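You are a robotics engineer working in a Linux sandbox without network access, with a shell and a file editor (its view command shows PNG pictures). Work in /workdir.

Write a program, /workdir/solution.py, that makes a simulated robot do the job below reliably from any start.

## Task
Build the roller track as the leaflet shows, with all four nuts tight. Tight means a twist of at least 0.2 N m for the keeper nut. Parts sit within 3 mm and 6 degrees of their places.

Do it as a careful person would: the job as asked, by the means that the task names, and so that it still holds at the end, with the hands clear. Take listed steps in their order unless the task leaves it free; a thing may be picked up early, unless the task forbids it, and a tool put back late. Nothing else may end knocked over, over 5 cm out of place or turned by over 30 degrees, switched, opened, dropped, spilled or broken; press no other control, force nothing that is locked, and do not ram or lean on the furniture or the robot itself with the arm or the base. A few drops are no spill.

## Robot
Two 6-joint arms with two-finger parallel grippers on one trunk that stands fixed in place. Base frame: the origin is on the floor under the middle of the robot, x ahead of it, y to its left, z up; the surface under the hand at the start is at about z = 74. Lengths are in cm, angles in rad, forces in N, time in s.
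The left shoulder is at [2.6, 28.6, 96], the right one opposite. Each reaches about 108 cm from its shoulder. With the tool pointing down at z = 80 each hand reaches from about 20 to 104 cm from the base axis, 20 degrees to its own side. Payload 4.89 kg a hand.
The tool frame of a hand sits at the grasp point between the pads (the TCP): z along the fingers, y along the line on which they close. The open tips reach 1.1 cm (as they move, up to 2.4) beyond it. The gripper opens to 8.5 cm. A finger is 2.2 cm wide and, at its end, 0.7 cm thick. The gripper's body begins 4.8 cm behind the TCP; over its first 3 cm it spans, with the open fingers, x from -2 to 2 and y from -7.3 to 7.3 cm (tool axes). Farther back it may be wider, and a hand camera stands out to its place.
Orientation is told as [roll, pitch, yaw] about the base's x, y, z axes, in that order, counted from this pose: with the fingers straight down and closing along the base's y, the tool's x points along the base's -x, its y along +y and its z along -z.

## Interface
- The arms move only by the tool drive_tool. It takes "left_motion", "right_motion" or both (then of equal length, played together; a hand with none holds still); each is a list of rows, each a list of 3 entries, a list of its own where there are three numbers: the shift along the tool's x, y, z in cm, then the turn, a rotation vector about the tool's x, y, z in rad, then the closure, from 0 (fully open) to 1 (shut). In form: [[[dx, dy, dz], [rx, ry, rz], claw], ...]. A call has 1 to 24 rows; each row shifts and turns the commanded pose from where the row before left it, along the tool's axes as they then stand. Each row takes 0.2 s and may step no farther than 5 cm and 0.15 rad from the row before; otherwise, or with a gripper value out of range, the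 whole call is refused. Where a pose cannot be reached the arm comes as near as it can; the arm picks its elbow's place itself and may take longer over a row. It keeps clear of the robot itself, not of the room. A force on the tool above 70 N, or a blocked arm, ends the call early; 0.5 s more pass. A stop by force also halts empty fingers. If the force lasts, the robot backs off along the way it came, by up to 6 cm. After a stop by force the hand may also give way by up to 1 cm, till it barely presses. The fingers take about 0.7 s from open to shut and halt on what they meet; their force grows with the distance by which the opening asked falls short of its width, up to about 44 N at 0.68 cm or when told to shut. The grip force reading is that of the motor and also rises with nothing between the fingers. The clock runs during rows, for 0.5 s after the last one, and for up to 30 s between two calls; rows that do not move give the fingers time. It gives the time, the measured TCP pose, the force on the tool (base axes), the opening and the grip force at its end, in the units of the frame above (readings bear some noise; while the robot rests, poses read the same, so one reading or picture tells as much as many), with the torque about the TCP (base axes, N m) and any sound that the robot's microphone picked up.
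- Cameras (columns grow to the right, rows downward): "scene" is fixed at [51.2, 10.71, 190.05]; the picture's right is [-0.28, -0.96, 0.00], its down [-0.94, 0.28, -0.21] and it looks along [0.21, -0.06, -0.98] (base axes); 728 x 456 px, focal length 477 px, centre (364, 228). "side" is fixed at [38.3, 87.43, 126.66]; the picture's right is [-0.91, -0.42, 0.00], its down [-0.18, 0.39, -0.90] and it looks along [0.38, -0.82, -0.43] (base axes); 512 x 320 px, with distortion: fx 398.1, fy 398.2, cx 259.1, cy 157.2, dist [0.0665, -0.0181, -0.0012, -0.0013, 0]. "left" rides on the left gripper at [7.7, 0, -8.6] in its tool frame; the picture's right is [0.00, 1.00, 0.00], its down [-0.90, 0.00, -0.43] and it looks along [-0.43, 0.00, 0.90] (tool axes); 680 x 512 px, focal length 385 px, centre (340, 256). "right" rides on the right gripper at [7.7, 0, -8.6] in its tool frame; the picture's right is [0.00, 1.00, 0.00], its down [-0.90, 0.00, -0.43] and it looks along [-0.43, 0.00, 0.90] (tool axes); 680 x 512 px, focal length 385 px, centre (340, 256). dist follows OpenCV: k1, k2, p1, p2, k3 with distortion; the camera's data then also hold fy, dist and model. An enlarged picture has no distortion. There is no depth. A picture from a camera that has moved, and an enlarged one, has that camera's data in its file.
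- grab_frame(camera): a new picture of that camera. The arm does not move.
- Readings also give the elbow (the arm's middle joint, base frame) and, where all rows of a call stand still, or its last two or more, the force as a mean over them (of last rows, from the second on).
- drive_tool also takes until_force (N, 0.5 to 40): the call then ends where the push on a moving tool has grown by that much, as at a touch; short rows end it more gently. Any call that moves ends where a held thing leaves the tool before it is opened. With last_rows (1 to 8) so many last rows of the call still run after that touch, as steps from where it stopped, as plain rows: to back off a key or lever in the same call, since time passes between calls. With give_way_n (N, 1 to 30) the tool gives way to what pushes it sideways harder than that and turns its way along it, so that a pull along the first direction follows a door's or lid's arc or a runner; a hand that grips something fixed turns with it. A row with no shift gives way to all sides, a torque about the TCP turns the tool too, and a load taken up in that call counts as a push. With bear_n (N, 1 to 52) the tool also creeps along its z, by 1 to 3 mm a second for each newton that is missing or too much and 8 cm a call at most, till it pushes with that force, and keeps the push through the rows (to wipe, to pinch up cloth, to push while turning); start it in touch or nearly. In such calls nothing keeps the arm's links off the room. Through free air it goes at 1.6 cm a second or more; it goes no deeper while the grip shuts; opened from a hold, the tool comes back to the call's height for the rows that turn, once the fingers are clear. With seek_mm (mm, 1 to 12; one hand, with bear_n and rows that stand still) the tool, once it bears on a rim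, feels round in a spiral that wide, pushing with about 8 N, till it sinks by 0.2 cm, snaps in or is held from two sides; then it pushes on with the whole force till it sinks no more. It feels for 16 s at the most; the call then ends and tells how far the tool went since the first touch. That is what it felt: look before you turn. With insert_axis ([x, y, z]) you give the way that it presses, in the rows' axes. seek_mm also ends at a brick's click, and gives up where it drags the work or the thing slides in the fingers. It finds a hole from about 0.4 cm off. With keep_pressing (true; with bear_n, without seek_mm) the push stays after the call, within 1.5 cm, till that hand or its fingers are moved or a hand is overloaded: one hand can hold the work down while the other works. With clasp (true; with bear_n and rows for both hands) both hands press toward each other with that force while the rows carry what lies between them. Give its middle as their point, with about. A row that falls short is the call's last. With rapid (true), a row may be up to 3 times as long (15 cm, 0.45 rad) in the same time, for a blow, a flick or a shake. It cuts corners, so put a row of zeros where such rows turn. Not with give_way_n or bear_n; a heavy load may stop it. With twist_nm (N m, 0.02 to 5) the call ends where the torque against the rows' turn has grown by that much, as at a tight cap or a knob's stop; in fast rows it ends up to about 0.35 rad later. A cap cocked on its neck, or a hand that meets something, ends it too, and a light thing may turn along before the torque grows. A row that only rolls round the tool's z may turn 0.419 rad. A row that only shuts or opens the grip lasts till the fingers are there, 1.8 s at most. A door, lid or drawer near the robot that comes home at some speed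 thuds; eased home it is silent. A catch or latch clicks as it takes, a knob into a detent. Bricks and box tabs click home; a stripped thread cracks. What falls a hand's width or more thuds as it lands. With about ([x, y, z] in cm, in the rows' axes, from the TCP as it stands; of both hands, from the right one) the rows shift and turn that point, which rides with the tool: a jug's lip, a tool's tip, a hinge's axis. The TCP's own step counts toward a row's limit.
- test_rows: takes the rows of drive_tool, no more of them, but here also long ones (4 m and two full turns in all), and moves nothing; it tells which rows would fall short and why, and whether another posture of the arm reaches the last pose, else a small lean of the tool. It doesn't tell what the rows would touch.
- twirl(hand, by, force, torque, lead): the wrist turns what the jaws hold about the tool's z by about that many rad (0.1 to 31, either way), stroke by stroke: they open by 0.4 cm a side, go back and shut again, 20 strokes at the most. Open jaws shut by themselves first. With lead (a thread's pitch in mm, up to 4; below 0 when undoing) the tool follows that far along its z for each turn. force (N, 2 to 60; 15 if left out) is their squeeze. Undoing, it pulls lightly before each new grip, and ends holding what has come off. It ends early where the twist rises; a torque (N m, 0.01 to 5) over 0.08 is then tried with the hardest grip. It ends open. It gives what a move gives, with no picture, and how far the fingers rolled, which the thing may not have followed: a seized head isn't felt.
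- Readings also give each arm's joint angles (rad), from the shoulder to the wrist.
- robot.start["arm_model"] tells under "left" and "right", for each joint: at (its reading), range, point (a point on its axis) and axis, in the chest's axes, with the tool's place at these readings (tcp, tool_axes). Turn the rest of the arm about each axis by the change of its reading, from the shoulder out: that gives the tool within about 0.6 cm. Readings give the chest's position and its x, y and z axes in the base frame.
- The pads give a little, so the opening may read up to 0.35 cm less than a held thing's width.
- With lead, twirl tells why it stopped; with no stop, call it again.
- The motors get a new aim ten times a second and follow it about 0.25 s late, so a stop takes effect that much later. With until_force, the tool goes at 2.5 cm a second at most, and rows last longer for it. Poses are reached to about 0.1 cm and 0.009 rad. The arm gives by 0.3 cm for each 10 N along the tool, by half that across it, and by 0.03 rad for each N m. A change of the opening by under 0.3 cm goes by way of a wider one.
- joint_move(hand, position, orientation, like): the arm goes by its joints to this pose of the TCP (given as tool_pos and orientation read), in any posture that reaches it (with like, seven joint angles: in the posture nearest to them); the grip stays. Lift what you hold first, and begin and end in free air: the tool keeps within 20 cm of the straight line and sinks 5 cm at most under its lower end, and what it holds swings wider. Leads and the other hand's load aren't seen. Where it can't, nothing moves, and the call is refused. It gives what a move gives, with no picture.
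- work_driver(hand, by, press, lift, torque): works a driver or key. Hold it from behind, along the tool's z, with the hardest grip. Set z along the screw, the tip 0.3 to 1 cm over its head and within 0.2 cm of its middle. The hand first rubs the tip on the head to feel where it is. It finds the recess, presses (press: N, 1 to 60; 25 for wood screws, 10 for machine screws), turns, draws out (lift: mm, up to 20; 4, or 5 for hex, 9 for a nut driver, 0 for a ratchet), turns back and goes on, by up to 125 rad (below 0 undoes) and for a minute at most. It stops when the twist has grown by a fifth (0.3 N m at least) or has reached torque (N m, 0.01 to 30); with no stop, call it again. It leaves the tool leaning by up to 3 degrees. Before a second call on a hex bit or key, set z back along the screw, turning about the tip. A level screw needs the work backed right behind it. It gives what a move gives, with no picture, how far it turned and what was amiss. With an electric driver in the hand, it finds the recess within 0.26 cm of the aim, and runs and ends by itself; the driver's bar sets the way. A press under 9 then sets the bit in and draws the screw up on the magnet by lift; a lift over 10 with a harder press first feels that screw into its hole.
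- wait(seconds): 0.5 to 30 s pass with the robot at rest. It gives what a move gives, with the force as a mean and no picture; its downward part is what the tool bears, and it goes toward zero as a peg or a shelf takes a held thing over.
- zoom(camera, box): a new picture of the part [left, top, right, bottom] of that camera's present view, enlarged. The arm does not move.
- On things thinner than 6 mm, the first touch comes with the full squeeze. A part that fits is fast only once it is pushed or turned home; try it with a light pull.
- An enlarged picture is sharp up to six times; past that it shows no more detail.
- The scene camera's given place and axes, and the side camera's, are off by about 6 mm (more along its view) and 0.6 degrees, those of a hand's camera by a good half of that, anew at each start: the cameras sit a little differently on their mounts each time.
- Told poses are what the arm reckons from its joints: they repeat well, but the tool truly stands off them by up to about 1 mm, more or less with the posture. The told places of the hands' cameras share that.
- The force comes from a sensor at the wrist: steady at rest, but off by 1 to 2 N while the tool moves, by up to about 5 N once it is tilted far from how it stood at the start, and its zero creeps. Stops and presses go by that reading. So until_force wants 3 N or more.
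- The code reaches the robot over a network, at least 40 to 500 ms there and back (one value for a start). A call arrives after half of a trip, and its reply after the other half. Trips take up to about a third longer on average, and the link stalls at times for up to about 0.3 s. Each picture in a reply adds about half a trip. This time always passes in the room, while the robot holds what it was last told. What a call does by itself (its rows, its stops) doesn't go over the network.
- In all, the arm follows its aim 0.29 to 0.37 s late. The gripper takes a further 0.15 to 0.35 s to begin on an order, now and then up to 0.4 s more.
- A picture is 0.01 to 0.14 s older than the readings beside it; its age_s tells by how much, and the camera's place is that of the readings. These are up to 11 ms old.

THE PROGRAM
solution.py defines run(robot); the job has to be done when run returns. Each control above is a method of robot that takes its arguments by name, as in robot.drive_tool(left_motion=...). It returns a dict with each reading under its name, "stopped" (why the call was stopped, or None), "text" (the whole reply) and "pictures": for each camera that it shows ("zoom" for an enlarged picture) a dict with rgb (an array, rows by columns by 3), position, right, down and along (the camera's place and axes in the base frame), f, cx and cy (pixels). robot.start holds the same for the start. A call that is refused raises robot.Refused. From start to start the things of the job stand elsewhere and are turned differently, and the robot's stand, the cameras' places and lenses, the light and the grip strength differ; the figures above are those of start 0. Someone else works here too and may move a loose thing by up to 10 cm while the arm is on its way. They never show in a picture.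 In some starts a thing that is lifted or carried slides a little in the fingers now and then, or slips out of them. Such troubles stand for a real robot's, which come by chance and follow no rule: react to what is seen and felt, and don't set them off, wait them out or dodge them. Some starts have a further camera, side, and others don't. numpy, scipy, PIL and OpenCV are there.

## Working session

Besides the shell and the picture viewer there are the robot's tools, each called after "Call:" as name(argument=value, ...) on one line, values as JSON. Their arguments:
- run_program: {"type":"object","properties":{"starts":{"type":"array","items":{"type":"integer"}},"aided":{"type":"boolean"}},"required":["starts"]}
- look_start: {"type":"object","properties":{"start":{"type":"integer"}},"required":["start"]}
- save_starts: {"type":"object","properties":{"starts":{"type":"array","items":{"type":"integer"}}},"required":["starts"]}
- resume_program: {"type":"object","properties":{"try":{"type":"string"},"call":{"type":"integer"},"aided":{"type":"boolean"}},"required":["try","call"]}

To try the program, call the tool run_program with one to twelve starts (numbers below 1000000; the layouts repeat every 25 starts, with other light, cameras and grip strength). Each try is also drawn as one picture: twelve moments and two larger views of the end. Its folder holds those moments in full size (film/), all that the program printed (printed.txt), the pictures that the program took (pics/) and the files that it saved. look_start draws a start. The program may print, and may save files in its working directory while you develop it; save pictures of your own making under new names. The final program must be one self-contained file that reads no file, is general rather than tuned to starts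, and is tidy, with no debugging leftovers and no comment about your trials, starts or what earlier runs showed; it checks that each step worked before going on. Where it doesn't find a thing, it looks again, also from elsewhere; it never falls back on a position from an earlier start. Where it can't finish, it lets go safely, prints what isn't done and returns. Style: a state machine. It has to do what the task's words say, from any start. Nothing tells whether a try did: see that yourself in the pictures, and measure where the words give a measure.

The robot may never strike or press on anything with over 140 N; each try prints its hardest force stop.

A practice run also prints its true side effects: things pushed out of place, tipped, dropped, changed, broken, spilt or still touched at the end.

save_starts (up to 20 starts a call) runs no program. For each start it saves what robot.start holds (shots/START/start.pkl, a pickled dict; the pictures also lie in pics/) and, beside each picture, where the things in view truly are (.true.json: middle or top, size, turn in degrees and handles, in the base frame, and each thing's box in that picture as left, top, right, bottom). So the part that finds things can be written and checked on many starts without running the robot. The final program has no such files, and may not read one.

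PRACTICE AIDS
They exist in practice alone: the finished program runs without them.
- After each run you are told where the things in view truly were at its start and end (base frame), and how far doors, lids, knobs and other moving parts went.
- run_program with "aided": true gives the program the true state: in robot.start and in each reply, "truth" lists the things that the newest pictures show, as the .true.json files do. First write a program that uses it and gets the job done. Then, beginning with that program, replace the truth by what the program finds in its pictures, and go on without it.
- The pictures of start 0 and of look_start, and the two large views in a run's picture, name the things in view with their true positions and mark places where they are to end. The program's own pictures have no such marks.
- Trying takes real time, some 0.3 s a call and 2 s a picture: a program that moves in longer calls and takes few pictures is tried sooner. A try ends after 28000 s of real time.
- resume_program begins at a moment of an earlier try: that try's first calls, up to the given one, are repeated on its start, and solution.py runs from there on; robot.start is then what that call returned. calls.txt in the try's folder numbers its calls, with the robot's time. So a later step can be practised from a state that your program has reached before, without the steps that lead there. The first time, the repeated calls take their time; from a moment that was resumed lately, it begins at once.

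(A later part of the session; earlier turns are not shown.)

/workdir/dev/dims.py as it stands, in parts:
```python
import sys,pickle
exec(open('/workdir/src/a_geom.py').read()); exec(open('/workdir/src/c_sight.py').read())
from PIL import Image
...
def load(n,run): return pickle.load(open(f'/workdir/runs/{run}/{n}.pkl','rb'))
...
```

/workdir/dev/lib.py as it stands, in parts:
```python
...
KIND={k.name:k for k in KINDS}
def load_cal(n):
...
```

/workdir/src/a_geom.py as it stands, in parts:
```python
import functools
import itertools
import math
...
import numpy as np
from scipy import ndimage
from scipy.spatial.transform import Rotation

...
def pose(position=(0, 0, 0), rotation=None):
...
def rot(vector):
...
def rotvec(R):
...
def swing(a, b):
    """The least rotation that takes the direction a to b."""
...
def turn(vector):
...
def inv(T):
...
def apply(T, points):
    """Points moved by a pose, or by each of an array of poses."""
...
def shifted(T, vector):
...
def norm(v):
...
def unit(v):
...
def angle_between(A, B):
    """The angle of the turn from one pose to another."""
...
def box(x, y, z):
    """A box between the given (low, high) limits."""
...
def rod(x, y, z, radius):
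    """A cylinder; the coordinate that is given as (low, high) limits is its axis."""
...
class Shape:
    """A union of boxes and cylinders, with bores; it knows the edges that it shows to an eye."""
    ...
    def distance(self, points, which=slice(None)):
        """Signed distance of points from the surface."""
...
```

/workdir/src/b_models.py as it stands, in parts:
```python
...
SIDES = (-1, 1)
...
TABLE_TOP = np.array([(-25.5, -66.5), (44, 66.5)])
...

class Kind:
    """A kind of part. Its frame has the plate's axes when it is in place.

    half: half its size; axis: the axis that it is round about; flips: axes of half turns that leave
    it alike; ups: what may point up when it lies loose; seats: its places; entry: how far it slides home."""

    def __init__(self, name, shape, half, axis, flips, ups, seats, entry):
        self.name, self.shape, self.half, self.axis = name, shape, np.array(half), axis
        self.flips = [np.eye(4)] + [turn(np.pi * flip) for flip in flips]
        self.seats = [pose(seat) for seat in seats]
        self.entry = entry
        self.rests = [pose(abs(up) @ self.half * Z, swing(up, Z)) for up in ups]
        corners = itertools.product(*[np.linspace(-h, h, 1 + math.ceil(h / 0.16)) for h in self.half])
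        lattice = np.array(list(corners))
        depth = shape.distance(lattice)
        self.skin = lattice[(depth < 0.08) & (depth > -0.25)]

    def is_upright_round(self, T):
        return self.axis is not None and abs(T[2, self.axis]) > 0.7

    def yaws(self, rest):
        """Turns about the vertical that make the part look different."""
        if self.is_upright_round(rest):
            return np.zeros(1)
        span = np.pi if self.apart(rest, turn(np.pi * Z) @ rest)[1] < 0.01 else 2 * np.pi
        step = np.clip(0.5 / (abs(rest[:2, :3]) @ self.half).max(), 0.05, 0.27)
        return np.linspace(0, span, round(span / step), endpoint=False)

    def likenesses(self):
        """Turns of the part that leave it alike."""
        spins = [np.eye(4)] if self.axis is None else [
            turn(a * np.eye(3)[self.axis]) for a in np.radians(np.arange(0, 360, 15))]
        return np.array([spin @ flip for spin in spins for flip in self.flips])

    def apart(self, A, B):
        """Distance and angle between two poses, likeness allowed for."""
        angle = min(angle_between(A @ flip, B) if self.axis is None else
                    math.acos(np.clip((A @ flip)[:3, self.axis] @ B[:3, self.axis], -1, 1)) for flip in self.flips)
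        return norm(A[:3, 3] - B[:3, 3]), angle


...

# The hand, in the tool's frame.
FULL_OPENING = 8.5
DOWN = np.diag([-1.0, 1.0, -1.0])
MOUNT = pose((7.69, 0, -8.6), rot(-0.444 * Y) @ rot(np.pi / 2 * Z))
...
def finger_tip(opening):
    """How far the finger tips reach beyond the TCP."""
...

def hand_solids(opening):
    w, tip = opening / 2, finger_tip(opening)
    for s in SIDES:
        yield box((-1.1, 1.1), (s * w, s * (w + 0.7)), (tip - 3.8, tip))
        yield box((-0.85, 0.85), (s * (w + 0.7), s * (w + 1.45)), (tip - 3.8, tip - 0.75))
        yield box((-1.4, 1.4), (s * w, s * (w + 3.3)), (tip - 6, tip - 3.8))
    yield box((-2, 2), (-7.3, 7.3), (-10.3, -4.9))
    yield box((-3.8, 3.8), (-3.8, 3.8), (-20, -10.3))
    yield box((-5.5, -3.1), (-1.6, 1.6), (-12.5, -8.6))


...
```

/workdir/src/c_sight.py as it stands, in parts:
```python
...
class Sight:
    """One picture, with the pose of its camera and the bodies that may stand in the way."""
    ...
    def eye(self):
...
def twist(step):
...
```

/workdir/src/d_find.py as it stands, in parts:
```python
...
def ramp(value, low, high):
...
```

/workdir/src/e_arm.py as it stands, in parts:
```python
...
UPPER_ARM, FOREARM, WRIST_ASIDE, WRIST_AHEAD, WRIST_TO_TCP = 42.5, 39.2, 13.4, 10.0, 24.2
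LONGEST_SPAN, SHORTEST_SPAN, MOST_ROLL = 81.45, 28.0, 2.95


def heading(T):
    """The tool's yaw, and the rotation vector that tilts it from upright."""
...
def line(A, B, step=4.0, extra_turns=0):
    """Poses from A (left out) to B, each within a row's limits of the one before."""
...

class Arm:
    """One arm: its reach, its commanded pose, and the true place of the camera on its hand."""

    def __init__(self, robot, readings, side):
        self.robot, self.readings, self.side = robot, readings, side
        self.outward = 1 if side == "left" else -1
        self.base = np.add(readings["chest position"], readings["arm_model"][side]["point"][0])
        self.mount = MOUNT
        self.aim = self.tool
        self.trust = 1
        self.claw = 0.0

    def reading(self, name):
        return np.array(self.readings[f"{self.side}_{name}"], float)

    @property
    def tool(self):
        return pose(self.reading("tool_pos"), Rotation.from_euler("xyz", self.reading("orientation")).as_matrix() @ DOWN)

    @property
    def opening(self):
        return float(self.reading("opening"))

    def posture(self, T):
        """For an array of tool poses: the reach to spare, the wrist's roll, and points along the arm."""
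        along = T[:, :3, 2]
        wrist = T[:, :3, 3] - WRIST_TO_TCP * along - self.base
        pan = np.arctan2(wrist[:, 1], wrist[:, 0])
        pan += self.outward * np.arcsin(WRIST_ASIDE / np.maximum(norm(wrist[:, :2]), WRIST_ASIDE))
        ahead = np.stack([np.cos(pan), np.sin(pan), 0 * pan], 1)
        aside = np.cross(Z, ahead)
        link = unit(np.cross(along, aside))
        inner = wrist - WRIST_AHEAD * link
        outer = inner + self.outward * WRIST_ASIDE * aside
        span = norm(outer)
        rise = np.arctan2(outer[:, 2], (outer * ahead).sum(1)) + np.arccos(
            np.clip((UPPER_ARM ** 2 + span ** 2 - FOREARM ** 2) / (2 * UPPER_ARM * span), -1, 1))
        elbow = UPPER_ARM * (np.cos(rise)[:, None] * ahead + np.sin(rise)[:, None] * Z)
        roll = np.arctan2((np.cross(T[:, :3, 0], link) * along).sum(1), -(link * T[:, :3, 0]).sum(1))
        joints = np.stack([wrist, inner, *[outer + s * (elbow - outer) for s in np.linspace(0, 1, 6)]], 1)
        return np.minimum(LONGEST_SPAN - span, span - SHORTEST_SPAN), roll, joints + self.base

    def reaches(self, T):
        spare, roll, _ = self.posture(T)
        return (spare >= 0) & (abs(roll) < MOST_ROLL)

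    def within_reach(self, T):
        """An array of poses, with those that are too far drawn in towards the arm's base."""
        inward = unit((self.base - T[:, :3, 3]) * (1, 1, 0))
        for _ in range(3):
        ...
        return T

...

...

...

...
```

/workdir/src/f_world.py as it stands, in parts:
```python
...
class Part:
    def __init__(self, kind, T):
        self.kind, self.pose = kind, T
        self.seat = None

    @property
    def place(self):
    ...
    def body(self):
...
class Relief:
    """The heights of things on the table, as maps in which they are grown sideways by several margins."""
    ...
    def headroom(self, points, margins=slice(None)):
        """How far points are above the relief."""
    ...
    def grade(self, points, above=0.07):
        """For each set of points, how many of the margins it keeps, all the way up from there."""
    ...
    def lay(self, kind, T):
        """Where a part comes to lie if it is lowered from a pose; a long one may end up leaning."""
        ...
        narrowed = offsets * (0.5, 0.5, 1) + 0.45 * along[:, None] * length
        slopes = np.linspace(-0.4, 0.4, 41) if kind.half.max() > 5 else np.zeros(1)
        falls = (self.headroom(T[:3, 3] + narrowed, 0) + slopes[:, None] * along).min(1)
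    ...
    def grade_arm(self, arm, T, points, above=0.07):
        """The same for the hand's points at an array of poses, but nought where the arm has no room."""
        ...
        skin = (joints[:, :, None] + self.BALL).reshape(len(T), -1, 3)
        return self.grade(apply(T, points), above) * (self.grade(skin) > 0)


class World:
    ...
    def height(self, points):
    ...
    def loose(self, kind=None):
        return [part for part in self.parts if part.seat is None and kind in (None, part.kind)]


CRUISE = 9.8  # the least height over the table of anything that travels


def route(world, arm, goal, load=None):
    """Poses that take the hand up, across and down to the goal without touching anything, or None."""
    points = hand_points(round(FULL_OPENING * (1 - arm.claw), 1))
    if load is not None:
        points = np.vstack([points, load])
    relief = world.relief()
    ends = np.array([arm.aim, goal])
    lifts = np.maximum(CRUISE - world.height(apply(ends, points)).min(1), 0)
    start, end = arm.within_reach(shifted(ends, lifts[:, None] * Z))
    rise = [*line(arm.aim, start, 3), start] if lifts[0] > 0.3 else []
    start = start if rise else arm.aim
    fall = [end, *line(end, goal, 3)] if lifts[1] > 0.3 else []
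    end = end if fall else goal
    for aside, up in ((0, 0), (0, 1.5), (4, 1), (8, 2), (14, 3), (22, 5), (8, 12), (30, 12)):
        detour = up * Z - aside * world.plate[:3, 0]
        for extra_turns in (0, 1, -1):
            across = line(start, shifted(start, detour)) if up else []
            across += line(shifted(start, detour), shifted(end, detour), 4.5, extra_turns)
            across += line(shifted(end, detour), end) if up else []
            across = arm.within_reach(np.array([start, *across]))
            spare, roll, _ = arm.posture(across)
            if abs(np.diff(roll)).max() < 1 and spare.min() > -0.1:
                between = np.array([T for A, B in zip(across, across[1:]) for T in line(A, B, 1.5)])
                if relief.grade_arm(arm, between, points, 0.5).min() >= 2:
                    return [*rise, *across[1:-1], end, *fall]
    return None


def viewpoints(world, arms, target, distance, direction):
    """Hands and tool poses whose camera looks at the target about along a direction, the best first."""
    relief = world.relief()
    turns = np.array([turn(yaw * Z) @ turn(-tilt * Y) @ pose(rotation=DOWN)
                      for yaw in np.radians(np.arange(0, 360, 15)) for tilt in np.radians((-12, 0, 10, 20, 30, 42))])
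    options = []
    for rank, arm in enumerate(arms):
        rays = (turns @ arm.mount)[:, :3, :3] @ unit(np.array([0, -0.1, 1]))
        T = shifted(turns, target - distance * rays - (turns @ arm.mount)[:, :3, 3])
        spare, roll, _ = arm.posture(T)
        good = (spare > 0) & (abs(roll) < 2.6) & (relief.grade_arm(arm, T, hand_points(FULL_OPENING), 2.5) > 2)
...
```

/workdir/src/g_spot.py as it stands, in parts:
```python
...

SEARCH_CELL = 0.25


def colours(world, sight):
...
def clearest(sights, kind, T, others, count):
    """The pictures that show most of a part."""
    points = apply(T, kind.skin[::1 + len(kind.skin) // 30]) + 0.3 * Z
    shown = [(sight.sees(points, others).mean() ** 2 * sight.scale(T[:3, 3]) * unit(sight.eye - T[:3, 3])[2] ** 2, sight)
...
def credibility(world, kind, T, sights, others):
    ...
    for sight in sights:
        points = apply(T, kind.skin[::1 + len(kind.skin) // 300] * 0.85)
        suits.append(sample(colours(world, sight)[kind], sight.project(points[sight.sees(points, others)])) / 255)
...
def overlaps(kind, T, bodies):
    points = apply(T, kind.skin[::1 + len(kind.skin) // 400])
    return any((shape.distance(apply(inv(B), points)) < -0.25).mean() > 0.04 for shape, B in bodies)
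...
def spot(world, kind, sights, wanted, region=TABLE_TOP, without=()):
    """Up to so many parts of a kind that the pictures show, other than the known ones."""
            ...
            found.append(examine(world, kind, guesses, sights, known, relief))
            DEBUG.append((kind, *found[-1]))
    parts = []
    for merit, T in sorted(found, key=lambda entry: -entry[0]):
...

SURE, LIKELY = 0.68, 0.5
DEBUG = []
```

```bash
cd /workdir; python - <<'EOF'
s=open('src/b_models.py').read()
a=s.index('class Kind:'); b=s.index('# The hand, in the tool')
hand=s[b:]
hand=hand[:hand.index('def hand_solids')]+'''def hand_solids(opening, sweep=0.0):
    """The fingers, which may sweep outward by so much, and the body."""
    w, tip = opening / 2, finger_tip(opening)
    for s in SIDES:
        yield box((-1.1, 1.1), (s * w, s * (w + sweep + 0.7)), (tip - 3.8, tip))
        yield box((-0.85, 0.85), (s * (w + sweep + 0.7), s * (w + sweep + 1.45)), (tip - 3.8, tip - 0.75))
        yield box((-1.4, 1.4), (s * w, s * (w + sweep + 3.3)), (tip - 6, tip - 3.8))
    yield box((-2, 2), (-7.3, 7.3), (-10.3, -4.9))
    yield box((-3.8, 3.8), (-3.8, 3.8), (-20, -10.3))
    yield box((-5.5, -3.1), (-1.6, 1.6), (-12.5, -8.6))


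@functools.lru_cache(None)
def hand_shape(opening):
    return Shape(list(hand_solids(opening)), 5)


@functools.lru_cache(None)
def hand_points(opening, sweep=0.0):
    """Points on the undersides and flanks of the hand and of its camera."""
    points = []
    for centre, half, _ in [*hand_solids(opening, sweep), box((6.3, 10), (-1.4, 1.4), (-12, -8.5))]:
        spacing = 0.5 if half[1] < 0.7 else 1.3 if centre[2] > -12 else 2.6
        x, y = (np.linspace(-1, 1, 1 + math.ceil(2 * h / spacing)) for h in half[:2])
        points += [centre + half * (u, v, 1) for u in x for v in y]
        points += [centre + half * (u, v, z) for u in SIDES for v in SIDES for z in (-1, 0, 0.5)]
    return np.array(points)
'''
kinds='''class Kind:
    """A kind of part. Its frame has the plate's axes when it is in place.

    half: half its size; axis: the axis that it is round about; flips: axes of half turns that leave
    it alike; ups: what may point up when it lies loose; seats: its places; entry: how far it slides home;
    pinches: axes that the fingers may close along; depths: how far their tips may reach past its middle;
    offsets: where along its length they may take it."""

    def __init__(self, name, shape, half, axis, flips, ups, seats, entry, pinches, depths, offsets=(0,)):
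        self.name, self.shape, self.half, self.axis = name, shape, np.array(half), axis
        self.flips = [np.eye(4)] + [turn(np.pi * flip) for flip in flips]
        self.rests = [pose(abs(up) @ self.half * Z, swing(up, Z)) for up in ups]
        self.seats = [pose(seat) for seat in seats]
        self.entry, self.pinches, self.depths, self.offsets = entry, pinches, depths, offsets
        self.is_long = max(half) > 5
        lattice = np.array(list(itertools.product(*[np.linspace(-h, h, 1 + math.ceil(h / 0.16)) for h in half])))
        depth = shape.distance(lattice)
        self.skin = np.random.default_rng(0).permutation(lattice[(depth < 0.08) & (depth > -0.25)])[:1500]

    def is_upright_round(self, T):
        return self.axis is not None and abs(T[2, self.axis]) > 0.7

    def yaws(self, rest):
        """Turns about the vertical that make the part look different."""
        if self.is_upright_round(rest):
            return np.zeros(1)
        span = np.pi if self.apart(rest, turn(np.pi * Z) @ rest)[1] < 0.01 else 2 * np.pi
        step = np.clip(0.5 / (abs(rest[:2, :3]) @ self.half).max(), 0.05, 0.27)
        return np.linspace(0, span, round(span / step), endpoint=False)

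    def likenesses(self, T):
        """All the poses that look the same as T."""
        if self.axis is None:
            return T @ np.array(self.flips)
        axis = np.eye(3)[self.axis]
        if not self.is_upright_round(T):
            T = T @ turn(math.atan2(-T[2, 1], T[2, :3] @ np.cross(axis, Y)) * axis)
        return T @ np.array([turn(a * axis) @ flip for a in np.radians(np.arange(0, 360, 15)) for flip in self.flips])

    def nearest(self, goal, T):
        """The likeness of the goal that is turned least from T."""
        goals = [goal @ flip for flip in self.flips]
        if self.axis is not None:
            goals = [pose(G[:3, 3], swing(T[:3, self.axis], G[:3, self.axis]) @ T[:3, :3]) for G in goals]
        return min(goals, key=lambda G: angle_between(G, T))

    def apart(self, A, B):
        """Distance and angle between two poses, likeness allowed for."""
        return norm(A[:3, 3] - B[:3, 3]), angle_between(self.nearest(A, B), B)


BLOCK = Kind("bearing block",
             Shape([box((-0.785, 0.785), (-1.275, 1.275), (-1.1, -0.03)),
                    *[box((-0.785, 0.785), (s * 0.7, s * 1.275), (-0.03, 1.08)) for s in SIDES]], 0.1),
             half=(0.8, 1.3, 1.1), axis=None, flips=[Z], ups=[Z, X, Y, -Z],
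             seats=[(s * 6.4, y, 3.9) for s in SIDES for y in (-7.5, 0, 7.5)], entry=1.0,
             pinches=[X, Y], depths=np.arange(-0.75, 0.9, 0.15))
ROLLER = Kind("track roller", Shape([rod((-4.92, 4.92), 0, 0, 1.9), rod((-7.17, 7.17), 0, 0, 0.5)], 0.15),
              half=(7.2, 1.9, 1.9), axis=0, flips=[Z], ups=[Z],
              seats=[(0, y, 4.38) for y in (-7.5, 0, 7.5)], entry=1.15,
              pinches=[Y], depths=(0.4, 0.7, 1.0, 1.3), offsets=(-2, -1, 0, 1, 2))
BAR = Kind("keeper bar", Shape([box((-1.09, 1.09), (-13.49, 13.49), (-0.5, 0.47))], 0.15,
                               [rod(0, s * 12, (-0.5, 0.47), 0.47) for s in SIDES]),
           half=(1.1, 13.5, 0.5), axis=None, flips=[X, Y, Z], ups=[Z],
           seats=[(s * 6.4, 0, 5.5) for s in SIDES], entry=2.0,
           pinches=[X], depths=np.arange(-0.1, 0.4, 0.12), offsets=(-3.75, 0, 3.75))
NUT = Kind("keeper nut", Shape([rod(0, 0, (-0.33, 0.76), 1.25), rod(0, 0, (-0.75, -0.33), 0.8)], 0.08,
                               [rod(0, 0, (-0.75, 0.76), 0.43)]),
           half=(1.3, 1.3, 0.75), axis=2, flips=[], ups=[Z, X],
           seats=[(s * 6.4, t * 12, 6.75) for s in SIDES for t in SIDES], entry=1.0,
           pinches=[Y], depths=np.arange(-0.3, 0.5, 0.15))
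GUIDE = Kind("guide roller", Shape([rod(0, 0, (-1.95, 1.95), 1.4)], 0.1, [rod(0, 0, (-1.95, 1.95), 0.53)]),
             half=(1.4, 1.4, 2.0), axis=2, flips=[X], ups=[Z, X],
             seats=[(s * 3.4, 16.5, 6.0) for s in SIDES], entry=4.2,
             pinches=[Y], depths=(-0.9, -0.5, -0.1, 0.3, 0.7))
STOP = Kind("length stop", Shape([box((-1.95, 1.95), (-0.775, 0.775), (-3.68, 3.7))], 0.15),
            half=(2.0, 0.8, 3.75), axis=None, flips=[X, Y, Z], ups=[Z, Y, X],
            seats=[(0, -16.2, 4.75)], entry=2.0,
            pinches=[X, Y], depths=(-2.2, -1.5, -0.8, -0.3, 0, 0.3, 0.6), offsets=(-2, 0, 2))
KINDS = (BLOCK, ROLLER, BAR, NUT, GUIDE, STOP)  # in the leaflet's order

'''
open('src/b_models.py','w').write(s[:a]+kinds+hand)

s=open('src/g_spot.py').read()
s=s.replace("kind.half.max() > 5","kind.is_long").replace("kind.skin[::1 + len(kind.skin) // 30]","kind.skin[:30]").replace("kind.skin[::1 + len(kind.skin) // 300]","kind.skin[:300]").replace("kind.skin[::1 + len(kind.skin) // 400]","kind.skin[:400]")
s=s.replace("            DEBUG.append((kind, *found[-1]))\n","").replace("\n\nSURE, LIKELY = 0.68, 0.5\nDEBUG = []\n","").replace("SEARCH_CELL = 0.25\n","SEARCH_CELL = 0.25\nSURE, LIKELY = 0.68, 0.48  # levels of credibility\n")
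open('src/g_spot.py','w').write(s)

s=open('src/e_arm.py').read()
a=s.index('class Arm:')
s=s[:a]+'''class Arm:
    """One arm: its reach, its commanded pose, and the true place of the camera on its hand."""

    def __init__(self, robot, readings, side):
        self.robot, self.readings, self.side = robot, readings, side
        self.outward = 1 if side == "left" else -1
        self.base = np.add(readings["chest position"], readings["arm_model"][side]["point"][0])
        self.mount = MOUNT
        self.tint = None
        self.aim = self.tool
        self.claw = 0.0
        self.home = None
        self.keep_off = np.zeros((0, 3))

    def reading(self, name):
        return np.array(self.readings[f"{self.side}_{name}"], float)

    @property
    def tool(self):
        return pose(self.reading("tool_pos"), Rotation.from_euler("xyz", self.reading("orientation")).as_matrix() @ DOWN)

    @property
    def opening(self):
        return float(self.reading("opening"))

    def posture(self, T):
        """For an array of tool poses: the reach to spare, the wrist's roll, and points along the arm."""
        along = T[:, :3, 2]
        wrist = T[:, :3, 3] - WRIST_TO_TCP * along - self.base
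        pan = np.arctan2(wrist[:, 1], wrist[:, 0])
        pan += self.outward * np.arcsin(WRIST_ASIDE / np.maximum(norm(wrist[:, :2]), WRIST_ASIDE))
        ahead = np.stack([np.cos(pan), np.sin(pan), 0 * pan], 1)
        aside = np.cross(Z, ahead)
        link = unit(np.cross(along, aside))
        inner = wrist - WRIST_AHEAD * link
        outer = inner + self.outward * WRIST_ASIDE * aside
        span = norm(outer)
        rise = np.arctan2(outer[:, 2], (outer * ahead).sum(1)) + np.arccos(
            np.clip((UPPER_ARM ** 2 + span ** 2 - FOREARM ** 2) / (2 * UPPER_ARM * span), -1, 1))
        elbow = UPPER_ARM * (np.cos(rise)[:, None] * ahead + np.sin(rise)[:, None] * Z)
        roll = np.arctan2((np.cross(T[:, :3, 0], link) * along).sum(1), -(link * T[:, :3, 0]).sum(1))
        joints = np.stack([wrist, inner, *[outer + s * (elbow - outer) for s in np.linspace(0, 1, 6)]], 1)
        return np.minimum(LONGEST_SPAN - span, span - SHORTEST_SPAN), roll, joints + self.base

    def reaches(self, T, spare=0.0):
        left, roll, _ = self.posture(T)
        return (left >= spare) & (abs(roll) < MOST_ROLL)

    def within_reach(self, T):
        """An array of poses, with those that are too far drawn in towards the arm's base."""
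        inward = unit((self.base - T[:, :3, 3]) * (1, 1, 0))
        for _ in range(3):
            far = norm(self.base - T[:, :3, 3]) > 65
            T = shifted(T, inward * (far * np.maximum(-self.posture(T)[0], 0))[:, None])
        return T

    def take_in(self, reply, disturbed):
        """Notes a reply. Rows add up in the robot, so the aim is kept here and eased towards the readings."""
        self.readings.update(reply)
        miss = inv(self.aim) @ self.tool
        if disturbed or reply["stopped"] or norm(miss[:3, 3]) > 0.6 or angle_between(self.aim, self.tool) > 0.05:
            self.aim = self.tool
        else:
            self.aim = self.aim @ twist(0.25 * np.r_[miss[:3, 3], rotvec(miss)])

    def drive(self, poses, **options):
        """Drives through the poses; tells whether it got to the end."""
        for first in range(0, len(poses), 24):
            rows = []
            for T in poses[first:first + 24]:
                step, self.aim = inv(self.aim) @ T, T
                rows.append([step[:3, 3].tolist(), rotvec(step).tolist(), self.claw])
            self.take_in(self.robot.drive_tool(**{self.side + "_motion": rows}, **options), "bear_n" in options)
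            if self.readings["stopped"] or norm(self.tool[:3, 3] - T[:3, 3]) > 1.5:
                return False
        return True

    def go(self, T, step=2.0, **options):
        return self.drive(line(self.aim, T, step), **options)

    def shift(self, vector, step=2.0, **options):
        return self.go(shifted(self.aim, vector), step, **options)

    def home_in(self, T, tolerance, point=(0, 0, 0)):
        """Corrects the aim till the readings put the tool, and a point that rides on it, at a pose."""
        for _ in range(4):
            points = np.array([(0, 0, 2), point])
            if norm((apply(T, points) - apply(self.tool, points)) * (1, 1, 0.3)).max() < tolerance:
                break
            if not self.go(T @ inv(self.tool) @ self.aim, 1.0, until_force=TOUCH):
                return False
        return True

    def aim_fingers(self, opening):
        self.claw = float(np.clip(1 - opening / FULL_OPENING, 0, 1))

    def set_fingers(self, opening):
        self.aim_fingers(opening)
        self.drive([self.aim])

    def look(self):
        picture = self.robot.grab_frame(camera=self.side)["pictures"][self.side]
        return Sight(picture, self.tool @ self.mount, [(hand_shape(round(self.opening, 1)), self.tool)], self)
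'''
s=s.replace("LONGEST_SPAN, SHORTEST_SPAN, MOST_ROLL = 81.45, 28.0, 2.95\n","LONGEST_SPAN, SHORTEST_SPAN, MOST_ROLL = 81.45, 28.0, 2.95\nARM_GAP = 22.0  # the least distance between the middle lines of the two arms\nTOUCH = 5.0  # N\n")
open('src/e_arm.py','w').write(s)

s=open('src/f_world.py').read()
s=s.replace("kind.half.max() > 5","kind.is_long")
s=s.replace('''        return self.grade(apply(T, points), above) * (self.grade(skin) > 0)
''','''        crowded = (norm(joints[:, :, None] - arm.keep_off) < ARM_GAP).any((1, 2))
        return self.grade(apply(T, points), above) * (self.grade(skin) > 0) * ~crowded
''')
a=s.index('def route('); b=s.index('def viewpoints')
s=s[:a]+'''def route(world, arm, goal, load=None):
    """Poses that take the hand up and across to above the goal without touching anything, or None."""
    points = hand_points(round(max(arm.opening, FULL_OPENING * (1 - arm.claw)), 1))
    if load is not None:
        points = np.vstack([points, load])
    relief = world.relief()
    ends = np.array([arm.aim, goal])
    lifts = np.maximum(CRUISE - world.height(apply(ends, points)).min(1), 0)
    start, end = arm.within_reach(shifted(ends, lifts[:, None] * Z))
    rise = [*line(arm.aim, start, 2.5), start] if lifts[0] > 0.3 else []
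    start = start if rise else arm.aim
    for aside, up in ((0, 0), (0, 1.5), (4, 1), (8, 2), (14, 3), (22, 5), (8, 12), (30, 12)):
        detour = up * Z - aside * world.plate[:3, 0]
        for extra_turns in (0, 1, -1):
            across = line(start, shifted(start, detour)) if up else []
            across += line(shifted(start, detour), shifted(end, detour), 4.2, extra_turns)
            across += line(shifted(end, detour), end) if up else []
            across = arm.within_reach(np.array([start, *across]))
            spare, roll, _ = arm.posture(across)
            if abs(np.diff(roll)).max() < 1 and spare.min() > -0.1:
                between = np.array([T for A, B in zip(across, across[1:]) for T in line(A, B, 1.5)])
                if relief.grade_arm(arm, between, points, 0.5).min() >= 2:
                    return [*rise, *across[1:], end]
    return None


def choose_homes(world, arms):
    """Gives each arm a resting place as far out to its side as the room allows."""
    relief = world.relief()
    for arm in arms:
        turns = [rot(arm.outward * angle * Z) for angle in np.radians(np.arange(40, -25, -5))]
        homes = np.array([pose(arm.base + R @ (38, 0, 14), R @ DOWN) for R in turns])
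        arm.home = homes[(relief.grade_arm(arm, homes, hand_points(FULL_OPENING) * (1.3, 1.3, 1)) > 2).argmax()]
    for arm, other in zip(arms, arms[::-1]):
        arm.keep_off = np.vstack([other.posture(other.home[None])[2][0], apply(other.home, [(0, 0, 0), (0, 0, -12)])])


'''+s[b:]
open('src/f_world.py','w').write(s)
EOF
cat > src/h_plan.py <<'EOF'


# ----------------------------------------------------------------------------------------------
# Choosing what to take, how to hold it and where to put it.
# ----------------------------------------------------------------------------------------------

PICK_SWEEP, RELEASE_SWEEP = 0.35, 0.3  # how far each finger stands off the part, at the least
Move = collections.namedtuple("Move", "cost arm part width pick room goal seat")
Holds = collections.namedtuple("Holds", "cost tool room")


@functools.lru_cache(None)
def grasps(kind):
    """Ways to hold a kind of part, up to its likenesses: tool poses in its frame, widths and costs."""
    pad = np.array([(x, 0, z) for x in np.arange(-1.05, 1.1, 0.1) for z in np.arange(-3.55, -0.1, 0.1)])
    length = np.eye(3)[kind.half.argmax()]
    steepest = 45 if kind.is_long else 90 if len(kind.flips) > 1 and kind is not BLOCK else 180
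    found = []
    for pinch, angle in itertools.product(kind.pinches, np.radians(np.arange(-steepest, steepest + 1, 7.5))):
        R = rot(angle * pinch) @ np.array([np.cross(pinch, -Z), pinch, -Z]).T
        width, face = 2 * kind.half @ pinch, (kind.shape.high @ pinch - 0.02) * Y
        for depth, offset in itertools.product(kind.depths, kind.offsets):
            tip = depth * R[:, 2] + offset * length
            contact = (pad + face) @ R.T + tip
            contact = contact[kind.shape.distance(contact) < 0.02]
            G = pose(tip - finger_tip(width) * R[:, 2], R)
            x, _, z = apply(inv(G), kind.skin).T
            if len(contact) > 35 and not (z < -4.2 - 3 * ramp(abs(x), 2.5, 5)).any():
                lever = norm(contact.mean(0) * (1 - pinch))
                found.append((G, width, math.log(500 / len(contact)) + 0.25 * lever))
    return [np.array(column) for column in zip(*found)]


def holds(relief, arm, kind, T, sweep, among=slice(None)):
    """For each grasp, the best way for an arm to hold a part at T with it: cost, tool pose and clearance."""
    poses, widths, _ = grasps(kind)
    tools = kind.likenesses(T)[:, None] @ poses
    tilt, lean = np.arccos(np.clip(-tools[..., 2, 2], -1, 1)), abs(tools[..., 2, 1])
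    possible = np.zeros(tilt.shape, bool)
    possible[:, among] = True
    possible &= (tilt < 1.1) & (lean < 0.6)
    possible[possible] = arm.reaches(tools[possible], 0.5)
    cost, room = np.full(tilt.shape, np.inf), np.zeros(tilt.shape, int)
    for width in set(widths):
        some = possible & (widths == width)
        if some.any():
            room[some] = relief.grade_arm(arm, tools[some], hand_points(width, sweep))
            spare, roll, _ = arm.posture(tools[some])
            cost[some] = (np.array([np.inf, 1.2, 0.3, 0])[room[some]] + 2 * tilt[some] + 2 * tilt[some] ** 2
                          + 2 * lean[some] + 0.05 * abs(roll) + ramp(abs(roll), 2.4, 3) + 0.4 * ramp(spare, 2.5, 0.5))
    choice = cost.argmin(0), np.arange(len(poses))
    return Holds(cost[choice], tools[choice], room[choice])


class Planner:
    """Plans the next move of a part of one kind, in the world as it stands."""

    def __init__(self, world, arms, kind, without=()):
        self.world, self.arms, self.kind, self.without = world, arms, kind, list(without)
        self.quality = grasps(kind)[2]
        self.picks = functools.lru_cache(None)(self._picks)
        self.puts = functools.lru_cache(None)(self._puts)
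        self.relief = functools.lru_cache(None)(lambda part: world.relief([part, *without]))

    def _picks(self, arm, part):
        """Holds of a part where it lies. Failures stir their costs, so that others get a turn."""
        relief = self.relief(part)
        found = holds(relief, arm, self.kind, part.pose, PICK_SWEEP)
        is_buried = relief.lay(self.kind, part.pose)[2, 3] > part.place[2] + 1.2 and any(
            other.place[2] > part.place[2] and self.world.are_near(part, other, 0.5)
            for other in self.world.loose() if other not in [part, *self.without])
        stir = np.random.default_rng(part.failures).random(len(found.cost)) * 0.5 * part.failures
        return found._replace(cost=found.cost + stir + (np.inf if is_buried else 0))

    def _puts(self, arm, seat):
        goal = self.world.plate @ self.kind.seats[seat]
        found = holds(self.relief(None), arm, self.kind, goal, RELEASE_SWEEP)
        loose = Relief(self.world.plate, [part.body for part in self.world.loose() if part not in self.without])
        is_covered = loose.headroom(apply(goal, self.kind.skin), 1).min() < 0
        return found._replace(cost=found.cost + (np.inf if is_covered else 0))

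    def move(self, arm, part, puts, seat, extra=0.0):
        """The best move that takes a part and ends in one of the given holds."""
        poses, widths, _ = grasps(self.kind)
        picks = self.picks(arm, part)
        cost = picks.cost + self.quality + puts.cost + extra
        k = cost.argmin()
        cost = cost[k] + 0.005 * norm(picks.tool[k, :3, 3] - puts.tool[k, :3, 3]) + 0.2 * self.arms.index(arm)
        return Move(cost, arm, part, widths[k], picks.tool[k], picks.room[k], puts.tool[k], seat)

    def direct(self, parts, seats):
        """A move straight to a seat; the hardest seat comes first, while there is a choice of parts."""
        moves = [cheapest(self.move(arm, part, self.puts(arm, seat), seat) for arm in self.arms for part in parts)
                 for seat in seats]
        return max(filter(None, moves), key=lambda move: move.cost, default=None)

    def spots(self, part, towards):
        """Poses on the free table, the handiest first."""
        cells = np.array([(x, y, 0) for x in np.arange(-21, 18, 3.0) for y in np.arange(-48, 49, 3.0)])
        places = apply(self.world.plate, cells)
        margin = self.kind.half[:2].min() + 3
        rim = np.vstack([self.kind.skin[:60] + margin * rot(a * Z)[0] for a in np.arange(0, 6.2, 0.52)]) * (1, 1, 0)
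        reach = np.array([norm((places - arm.base)[:, :2]) for arm in self.arms]).max(0)
        cost = 0.3 * norm(places - part.place) + norm(places - towards) + 3 * np.maximum(reach - 84, 0)
        for k in np.argsort(cost):
            for yaw in (0, 0.5 * np.pi) if self.kind.is_long else (0,):
                T = self.world.plate @ pose(cells[k], rot(yaw * Z))
                edge = apply(inv(self.world.plate) @ T, self.kind.skin)[:, 0].min() - TABLE_TOP[0, 0]
                if edge > 3 and self.relief(part).headroom(apply(T, rim), 2).min() > -0.05:
                    yield T

    def relay(self, part, seats, is_last=True):
        """A move to a spot on the table, from where the part can go on to a seat (or is just out of the way)."""
        onward = [(arm, self.puts(arm, seat).cost + self.quality) for arm in self.arms for seat in seats]
        takers = {arm: np.isfinite(self.picks(arm, part).cost) for arm in self.arms}
        if not any(map(np.any, takers.values())) or (seats and not any(np.isfinite(c).any() for _, c in onward)):
            return None
        towards = apply(self.world.plate, self.kind.seats[seats[0]][:3, 3]) if seats else part.place
        relief, rest = self.relief(part), self.kind.rests[0]
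        yaws = (0,) if self.kind.is_long or self.kind.axis is not None else np.arange(4) * np.pi / 4
        moves = []
        for spot_pose in itertools.islice(self.spots(part, towards), 0, 120, 6):
            for T in [spot_pose @ turn(yaw * Z) @ rest for yaw in yaws]:
                later = min([(cost + holds(relief, arm, self.kind, T, PICK_SWEEP, np.isfinite(cost)).cost).min()
                             for arm, cost in onward], default=0.0)
                if np.isfinite(later):
                    moves += [self.move(arm, part, holds(relief, arm, self.kind, T, PICK_SWEEP, among), None, later)
                              for arm, among in takers.items()]
            if sum(np.isfinite(move.cost) for move in moves) >= 4:
                break
        return cheapest(moves)


def cheapest(moves):
    return min((move for move in moves if move and np.isfinite(move.cost)), key=lambda move: move.cost, default=None)


def plan(world, arms, kind):
    """The next move towards filling a kind's seats: direct, by way of the table, or clearing the way."""
    parts, seats = world.loose(kind), world.free_seats(kind)
    planner = Planner(world, arms, kind)
    move = planner.direct(parts, seats)
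    for part in parts:
        move = move or planner.relay(part, seats)
    if move:
        return move
    sites = parts + [Part(kind, world.plate @ kind.seats[seat]) for seat in seats]
    for other in sorted(world.loose(), key=lambda other: -other.place[2]):
        if any(site is not other and world.are_near(site, other, 4) for site in sites):
            move = move or Planner(world, arms, other.kind).relay(other, [])
    return move
EOF
python - <<'EOF'
s=open('/workdir/src/a_geom.py').read()
s=s.replace("import functools\n","import collections\nimport functools\n").replace("from scipy import ndimage\n","")
open('/workdir/src/a_geom.py','w').write(s)
s=open('/workdir/src/f_world.py').read()
s=s.replace("        self.seat = None\n","        self.seat = None\n        self.failures = 0\n")
s=s.replace('''kind in (None, part.kind)]
''','''kind in (None, part.kind)]

    def free_seats(self, kind):
        return [k for k in range(len(kind.seats)) if not any(p.kind is kind and p.seat == k for p in self.parts)]

    @staticmethod
    def are_near(a, b, gap):
        return a.kind.shape.distance(apply(inv(a.pose) @ b.pose, b.kind.skin)).min() < gap
''')
open('/workdir/src/f_world.py','w').write(s)
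EOF
cat >> dev/lib.py <<'EOF'
def true_world(n):
    st,w,sights,truth=load_cal(n)
    r=dict(st); arms=[Arm(None,r,'right'),Arm(None,r,'left')]
    choose_homes(w,arms)
    f=f'/workdir/dev/parts{n}.pkl'
    if not os.path.exists(f):
        for kind in (BAR,STOP,ROLLER,BLOCK,GUIDE,NUT): w.parts+=spot(w,kind,sights,len(kind.seats))
        pickle.dump([(p.kind.name,p.pose) for p in w.parts],open(f,'wb'))
    w.parts=[Part(KIND[k],T) for k,T in pickle.load(open(f,'rb'))]
    return w,arms
def tiltdeg(T): return round(math.degrees(math.acos(min(1,-T[2,2]))))
def dry_run(w,arms,verbose=True):
    out=[]
    for kind in KINDS:
        n=0
        while w.free_seats(kind):
            t0=time.time(); n+=1
            m=plan(w,arms,kind) if w.loose(kind) and n<14 else None
            if m is None: out.append(f'NO PLAN {kind.name} {w.free_seats(kind)} {[p.place.round() for p in w.loose(kind)]}'); break
            G=inv(m.part.pose)@m.pick
            out.append(f"{m.part.kind.name.split()[0][:2]}{m.part.kind.name.split()[1][:2]}>{m.seat}{m.arm.side[0]} c{m.cost:.1f} w{m.width} t{tiltdeg(m.pick)}/{tiltdeg(m.goal)} r{m.room} {time.time()-t0:.0f}s")
            m.part.pose=m.goal@inv(G); m.part.seat=m.seat
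    return out
EOF
cat > dev/s9.py <<'EOF'
exec(open('/workdir/dev/lib.py').read())
for k in KINDS:
    t0=time.time(); g=grasps(k); print(k.name,len(g[0]),g[2].min().round(2),round(time.time()-t0,1),end='; ')
print()
for n in map(int,sys.argv[1:]):
    w,arms=true_world(n)
    print(n,[a.home[:3,3].round() for a in arms],' | '.join(dry_run(w,arms)))
EOF
python dev/s9.py 1 2 3 5 6 > dev/o1.txt 2>&1 & python dev/s9.py 7 9 10 11 12 13 > dev/o2.txt 2>&1; wait; cat dev/o1.txt dev/o2.txt
```

```text
bearing block 1014 0.44 0.5; track roller 260 0.79 0.1; keeper bar 165 1.07 0.1; keeper nut 136 1.86 0.1; guide roller 93 1.19 0.0; length stop 864 -0.39 0.3; 
1 [array([ 43., -49., 110.]), array([ 35.,  66., 110.])] bebl>5l c3.4 w2.6 t8/8 r3 1s | bebl>4r c2.4 w2.6 t7/8 r3 1s | bebl>3r c1.9 w2.6 t0/0 r3 1s | bebl>2r c1.9 w2.6 t0/0 r3 1s | bebl>0r c1.8 w2.6 t0/0 r3 1s | bebl>1r c4.0 w1.6 t15/15 r3 0s | trro>2l c1.4 w3.8 t0/0 r3 2s | trro>0l c3.0 w3.8 t15/15 r3 1s | trro>1l c3.9 w3.8 t17/8 r3 1s | keba>1r c3.6 w2.2 t8/7 r3 0s | keba>0r c2.5 w2.2 t0/0 r3 0s | kenu>3l c3.2 w2.6 t7/8 r3 2s | kenu>1r c2.4 w2.6 t0/0 r3 1s | kenu>2r c2.3 w2.6 t0/0 r3 1s | kenu>0r c4.9 w2.6 t23/23 r3 0s | guro>1l c1.7 w2.8 t0/0 r3 1s | guro>0l c1.8 w2.8 t0/0 r3 1s | lest>0r c-0.2 w1.6 t0/0 r3 0s
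2 [array([ 44., -42., 110.]), array([ 35.,  66., 110.])] bebl>5l c4.1 w2.6 t15/15 r3 1s | bebl>4r c3.2 w2.6 t15/15 r3 1s | bebl>3r c2.5 w2.6 t8/8 r3 1s | bebl>2r c1.9 w2.6 t0/0 r3 1s | bebl>0r c1.9 w2.6 t0/0 r3 1s | bebl>1r c6.4 w1.6 t30/30 r3 0s | trro>0r c2.0 w3.8 t7/8 r3 2s | trro>1l c1.4 w3.8 t0/0 r3 1s | trro>2l c1.6 w3.8 t3/0 r3 1s | keba>1r c4.6 w2.2 t15/15 r3 0s | keba>0r c4.0 w2.2 t7/8 r2 0s | kenu>3l c2.8 w2.6 t0/0 r3 2s | kenu>1r c2.6 w2.6 t0/0 r3 1s | kenu>2r c3.0 w2.6 t8/8 r3 1s | kenu>0r c3.7 w2.6 t15/15 r3 1s | guro>1l c1.8 w2.8 t0/0 r3 1s | guro>0l c2.0 w2.8 t0/0 r3 1s | lest>0r c2.9 w4.0 t23/22 r3 0s
3 [array([ 44., -42., 110.]), array([ 35.,  66., 110.])] bebl>4r c3.2 w2.6 t15/15 r3 2s | bebl>5l c3.7 w2.6 t15/15 r3 1s | bebl>3r c2.5 w2.6 t7/8 r3 1s | bebl>2r c1.9 w2.6 t0/0 r3 1s | bebl>0r c1.8 w2.6 t0/0 r3 1s | bebl>1r c2.5 w2.6 t7/8 r3 0s | trro>0l c2.2 w3.8 t7/8 r3 2s | trro>1l c1.7 w3.8 t6/0 r3 1s | NO PLAN track roller [2] [] | keba>1r c4.6 w2.2 t15/15 r3 0s | keba>0r c3.5 w2.2 t8/7 r2 0s | kenu>3l c3.0 w2.6 t0/0 r3 2s | kenu>1r c2.6 w2.6 t0/0 r3 2s | kenu>2r c2.5 w2.6 t0/0 r3 1s | kenu>0r c2.3 w2.6 t0/0 r3 1s | guro>1l c1.7 w2.8 t0/0 r3 1s | guro>0l c1.7 w2.8 t0/0 r3 1s | lest>0r c-0.2 w1.6 t0/0 r3 0s
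5 [array([ 44., -42., 110.]), array([ 35.,  66., 110.])] bebl>5l c4.1 w1.6 t15/15 r3 1s | bebl>4r c3.1 w2.6 t15/15 r3 1s | bebl>3r c2.5 w2.6 t7/8 r3 1s | bebl>2r c1.9 w2.6 t0/0 r3 1s | bebl>0r c1.8 w2.6 t0/0 r3 1s | bebl>1r c5.3 w1.6 t23/23 r3 0s | trro>0l c2.1 w3.8 t3/8 r3 2s | trro>1l c1.4 w3.8 t0/0 r3 2s | trro>2l c1.5 w3.8 t0/0 r3 1s | keba>1r c4.6 w2.2 t15/15 r3 0s | keba>0r c2.5 w2.2 t0/0 r3 0s | kenu>3l c3.1 w2.6 t8/8 r3 2s | kenu>1r c2.7 w2.6 t0/0 r3 2s | kenu>2r c2.6 w2.6 t0/0 r3 1s | kenu>0r c2.7 w2.6 t8/8 r3 1s | guro>0l c1.8 w2.8 t0/0 r3 1s | guro>1l c3.0 w2.8 t15/15 r3 0s | lest>0r c-0.2 w1.6 t0/0 r3 0s
6 [array([ 43., -49., 110.]), array([ 35.,  66., 110.])] bebl>5r c3.6 w2.6 t15/15 r3 2s | bebl>4r c2.3 w2.6 t7/8 r3 1s | bebl>3r c1.9 w2.6 t0/0 r3 1s | bebl>2r c1.8 w2.6 t0/0 r3 1s | bebl>0r c2.0 w2.6 t0/0 r3 1s | bebl>1r c2.4 w2.6 t8/8 r3 0s | trro>0r c1.8 w3.8 t0/0 r3 3s | trro>1l c2.1 w3.8 t0/0 r3 1s | trro>2l c2.9 w3.8 t15/0 r3 1s | keba>1r c3.5 w2.2 t7/7 r3 0s | keba>0r c2.5 w2.2 t0/0 r3 0s | kenu>3l c3.2 w2.6 t7/8 r3 2s | kenu>1r c2.4 w2.6 t0/0 r3 2s | kenu>2r c2.3 w2.6 t0/0 r3 1s | kenu>0r c2.3 w2.6 t0/0 r3 1s | guro>1l c1.7 w2.8 t0/0 r3 1s | guro>0l c4.6 w2.8 t23/23 r3 0s | lest>0r c-0.3 w1.6 t0/0 r3 0s
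bearing block 1014 0.44 0.5; track roller 260 0.79 0.1; keeper bar 165 1.07 0.1; keeper nut 136 1.86 0.1; guide roller 93 1.19 0.0; length stop 864 -0.39 0.3; 
7 [array([ 44., -42., 110.]), array([ 35.,  66., 110.])] bebl>4r c3.2 w2.6 t15/15 r3 1s | bebl>5l c2.8 w2.6 t7/8 r3 1s | bebl>3r c2.6 w2.6 t8/8 r3 1s | bebl>2r c1.8 w2.6 t0/0 r3 1s | bebl>0r c1.9 w2.6 t0/0 r3 0s | bebl>1r c4.1 w1.6 t15/15 r3 0s | trro>0l c2.1 w3.8 t4/8 r3 3s | trro>1l c1.4 w3.8 t0/0 r3 2s | trro>2l c1.4 w3.8 t0/0 r3 1s | keba>1r c4.6 w2.2 t15/15 r3 0s | keba>0r c2.5 w2.2 t0/0 r3 0s | kenu>3r c5.0 w2.6 t22/23 r3 2s | kenu>1r c2.6 w2.6 t0/0 r3 1s | kenu>2r c2.5 w2.6 t0/0 r3 1s | kenu>0r c3.9 w2.6 t15/15 r3 0s | guro>1l c1.8 w2.8 t0/0 r3 1s | guro>0l c5.2 w2.8 t30/30 r3 0s | lest>0r c-0.3 w1.6 t0/0 r3 0s
9 [array([ 44., -42., 110.]), array([ 35.,  66., 110.])] bebl>4r c3.2 w2.6 t15/15 r3 1s | bebl>5l c3.1 w2.6 t7/8 r3 1s | bebl>3r c2.6 w2.6 t8/8 r3 1s | bebl>2r c1.9 w2.6 t0/0 r3 1s | bebl>0r c4.9 w2.6 t23/23 r3 0s | bebl>1l c6.4 w1.6 t30/30 r2 0s | trro>0l c2.3 w3.8 t8/8 r3 2s | trro>1l c1.5 w3.8 t0/0 r3 1s | NO PLAN track roller [2] [array([102.,   9.,  76.])] | keba>1r c4.6 w2.2 t15/15 r3 0s | keba>0r c2.5 w2.2 t0/0 r3 0s | kenu>3l c2.8 w2.6 t0/0 r3 2s | kenu>1r c2.5 w2.6 t0/0 r3 1s | kenu>2r c2.5 w2.6 t0/0 r3 1s | kenu>0r c2.3 w2.6 t0/0 r3 1s | guro>1l c1.7 w2.8 t0/0 r3 1s | guro>0l c1.8 w2.8 t0/0 r3 0s | lest>0r c-0.2 w1.6 t0/0 r3 0s
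10 [array([ 43., -49., 110.]), array([ 35.,  66., 110.])] bebl>5r c3.7 w2.6 t15/15 r3 1s | bebl>4r c2.3 w2.6 t7/7 r3 1s | bebl>3r c1.9 w2.6 t0/0 r3 1s | bebl>2r c1.9 w2.6 t0/0 r3 1s | bebl>0r c1.9 w2.6 t0/0 r3 1s | bebl>1l c6.2 w1.6 t30/30 r3 0s | trro>2l c1.4 w3.8 t0/0 r3 3s | trro>0r c1.9 w3.8 t8/7 r3 2s | trro>1l c2.2 w3.8 t0/0 r3 1s | keba>1r c3.6 w2.2 t7/7 r3 0s | keba>0l c2.8 w2.2 t0/0 r3 0s | kenu>3l c3.1 w2.6 t8/8 r3 2s | kenu>1r c2.3 w2.6 t0/0 r3 2s | kenu>2r c2.3 w2.6 t0/0 r3 1s | kenu>0r c2.3 w2.6 t0/0 r3 1s | guro>0l c2.1 w2.8 t8/8 r3 1s | guro>1l c4.0 w2.8 t23/22 r3 0s | lest>0r c1.3 w1.6 t15/15 r3 0s
11 [array([ 44., -42., 110.]), array([ 35.,  66., 110.])] bebl>5l c3.7 w2.6 t8/7 r3 1s | bebl>4r c3.2 w2.6 t15/15 r3 1s | bebl>3r c2.6 w2.6 t8/7 r3 1s | bebl>2r c1.9 w2.6 t0/0 r3 1s | bebl>0r c1.9 w2.6 t0/0 r3 1s | bebl>1r c3.6 w2.6 t15/15 r3 0s | trro>0l c2.3 w3.8 t8/7 r3 2s | trro>1l c1.5 w3.8 t0/0 r3 2s | trro>Nonel c4.2 w3.8 t15/0 r1 1s | trro>2l c1.5 w3.8 t0/0 r3 1s | keba>1l c4.8 w2.2 t15/15 r3 0s | keba>0r c2.5 w2.2 t0/0 r3 0s | kenu>3l c5.0 w2.6 t22/23 r3 2s | kenu>1r c2.6 w2.6 t0/0 r3 1s | kenu>2r c2.5 w2.6 t0/0 r3 1s | kenu>0r c3.8 w2.6 t15/15 r3 0s | guro>1l c1.7 w2.8 t0/0 r3 1s | guro>0l c4.5 w2.8 t22/23 r3 0s | lest>0r c-0.3 w1.6 t0/0 r3 0s
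12 [array([ 44., -42., 110.]), array([ 35.,  66., 110.])] bebl>5r c4.9 w2.6 t22/22 r3 1s | bebl>4r c3.2 w2.6 t15/15 r3 1s | bebl>3r c2.6 w2.6 t7/7 r3 1s | bebl>2r c1.9 w2.6 t0/0 r3 1s | bebl>0r c1.8 w2.6 t0/0 r3 0s | bebl>1l c4.8 w2.6 t23/22 r3 0s | trro>0r c1.5 w3.8 t7/0 r3 3s | trro>1l c1.5 w3.8 t0/0 r3 2s | NO PLAN track roller [2] [array([85., 16., 77.])] | keba>1r c4.6 w2.2 t15/15 r3 0s | keba>0r c2.4 w2.2 t0/0 r3 0s | kenu>3l c2.9 w2.6 t0/0 r3 2s | kenu>1r c2.6 w2.6 t0/0 r3 1s | kenu>2r c2.5 w2.6 t0/0 r3 1s | kenu>0r c2.3 w2.6 t0/0 r3 1s | NO PLAN guide roller [0, 1] [array([66., 25., 76.]), array([66., 33., 76.])] | lest>0r c-0.3 w1.6 t0/0 r3 1s
13 [array([ 35., -66., 110.]), array([ 35.,  66., 110.])] bebl>2r c1.8 w2.6 t0/0 r3 2s | bebl>5r c1.8 w2.6 t0/0 r3 2s | bebl>3r c1.8 w2.6 t0/0 r3 1s | bebl>0r c2.2 w2.6 t0/0 r3 0s | bebl>4r c3.8 w1.6 t15/15 r3 0s | bebl>1r c3.8 w1.6 t15/15 r3 0s | trro>0r c1.2 w3.8 t0/0 r3 2s | trro>1r c1.4 w3.8 t0/0 r3 1s | trro>2r c2.5 w3.8 t7/8 r3 1s | keba>1r c2.5 w2.2 t0/0 r3 0s | keba>0r c2.5 w2.2 t0/0 r3 0s | kenu>1r c2.4 w2.6 t0/0 r3 2s | kenu>3r c2.4 w2.6 t0/0 r3 2s | kenu>2r c5.1 w2.6 t23/22 r2 1s | kenu>0r c5.9 w2.6 t30/30 r3 1s | guro>0r c1.5 w2.8 t0/0 r3 1s | guro>1r c2.8 w2.8 t15/15 r3 1s | lest>0r c1.8 w4.0 t15/15 r3 0s
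```

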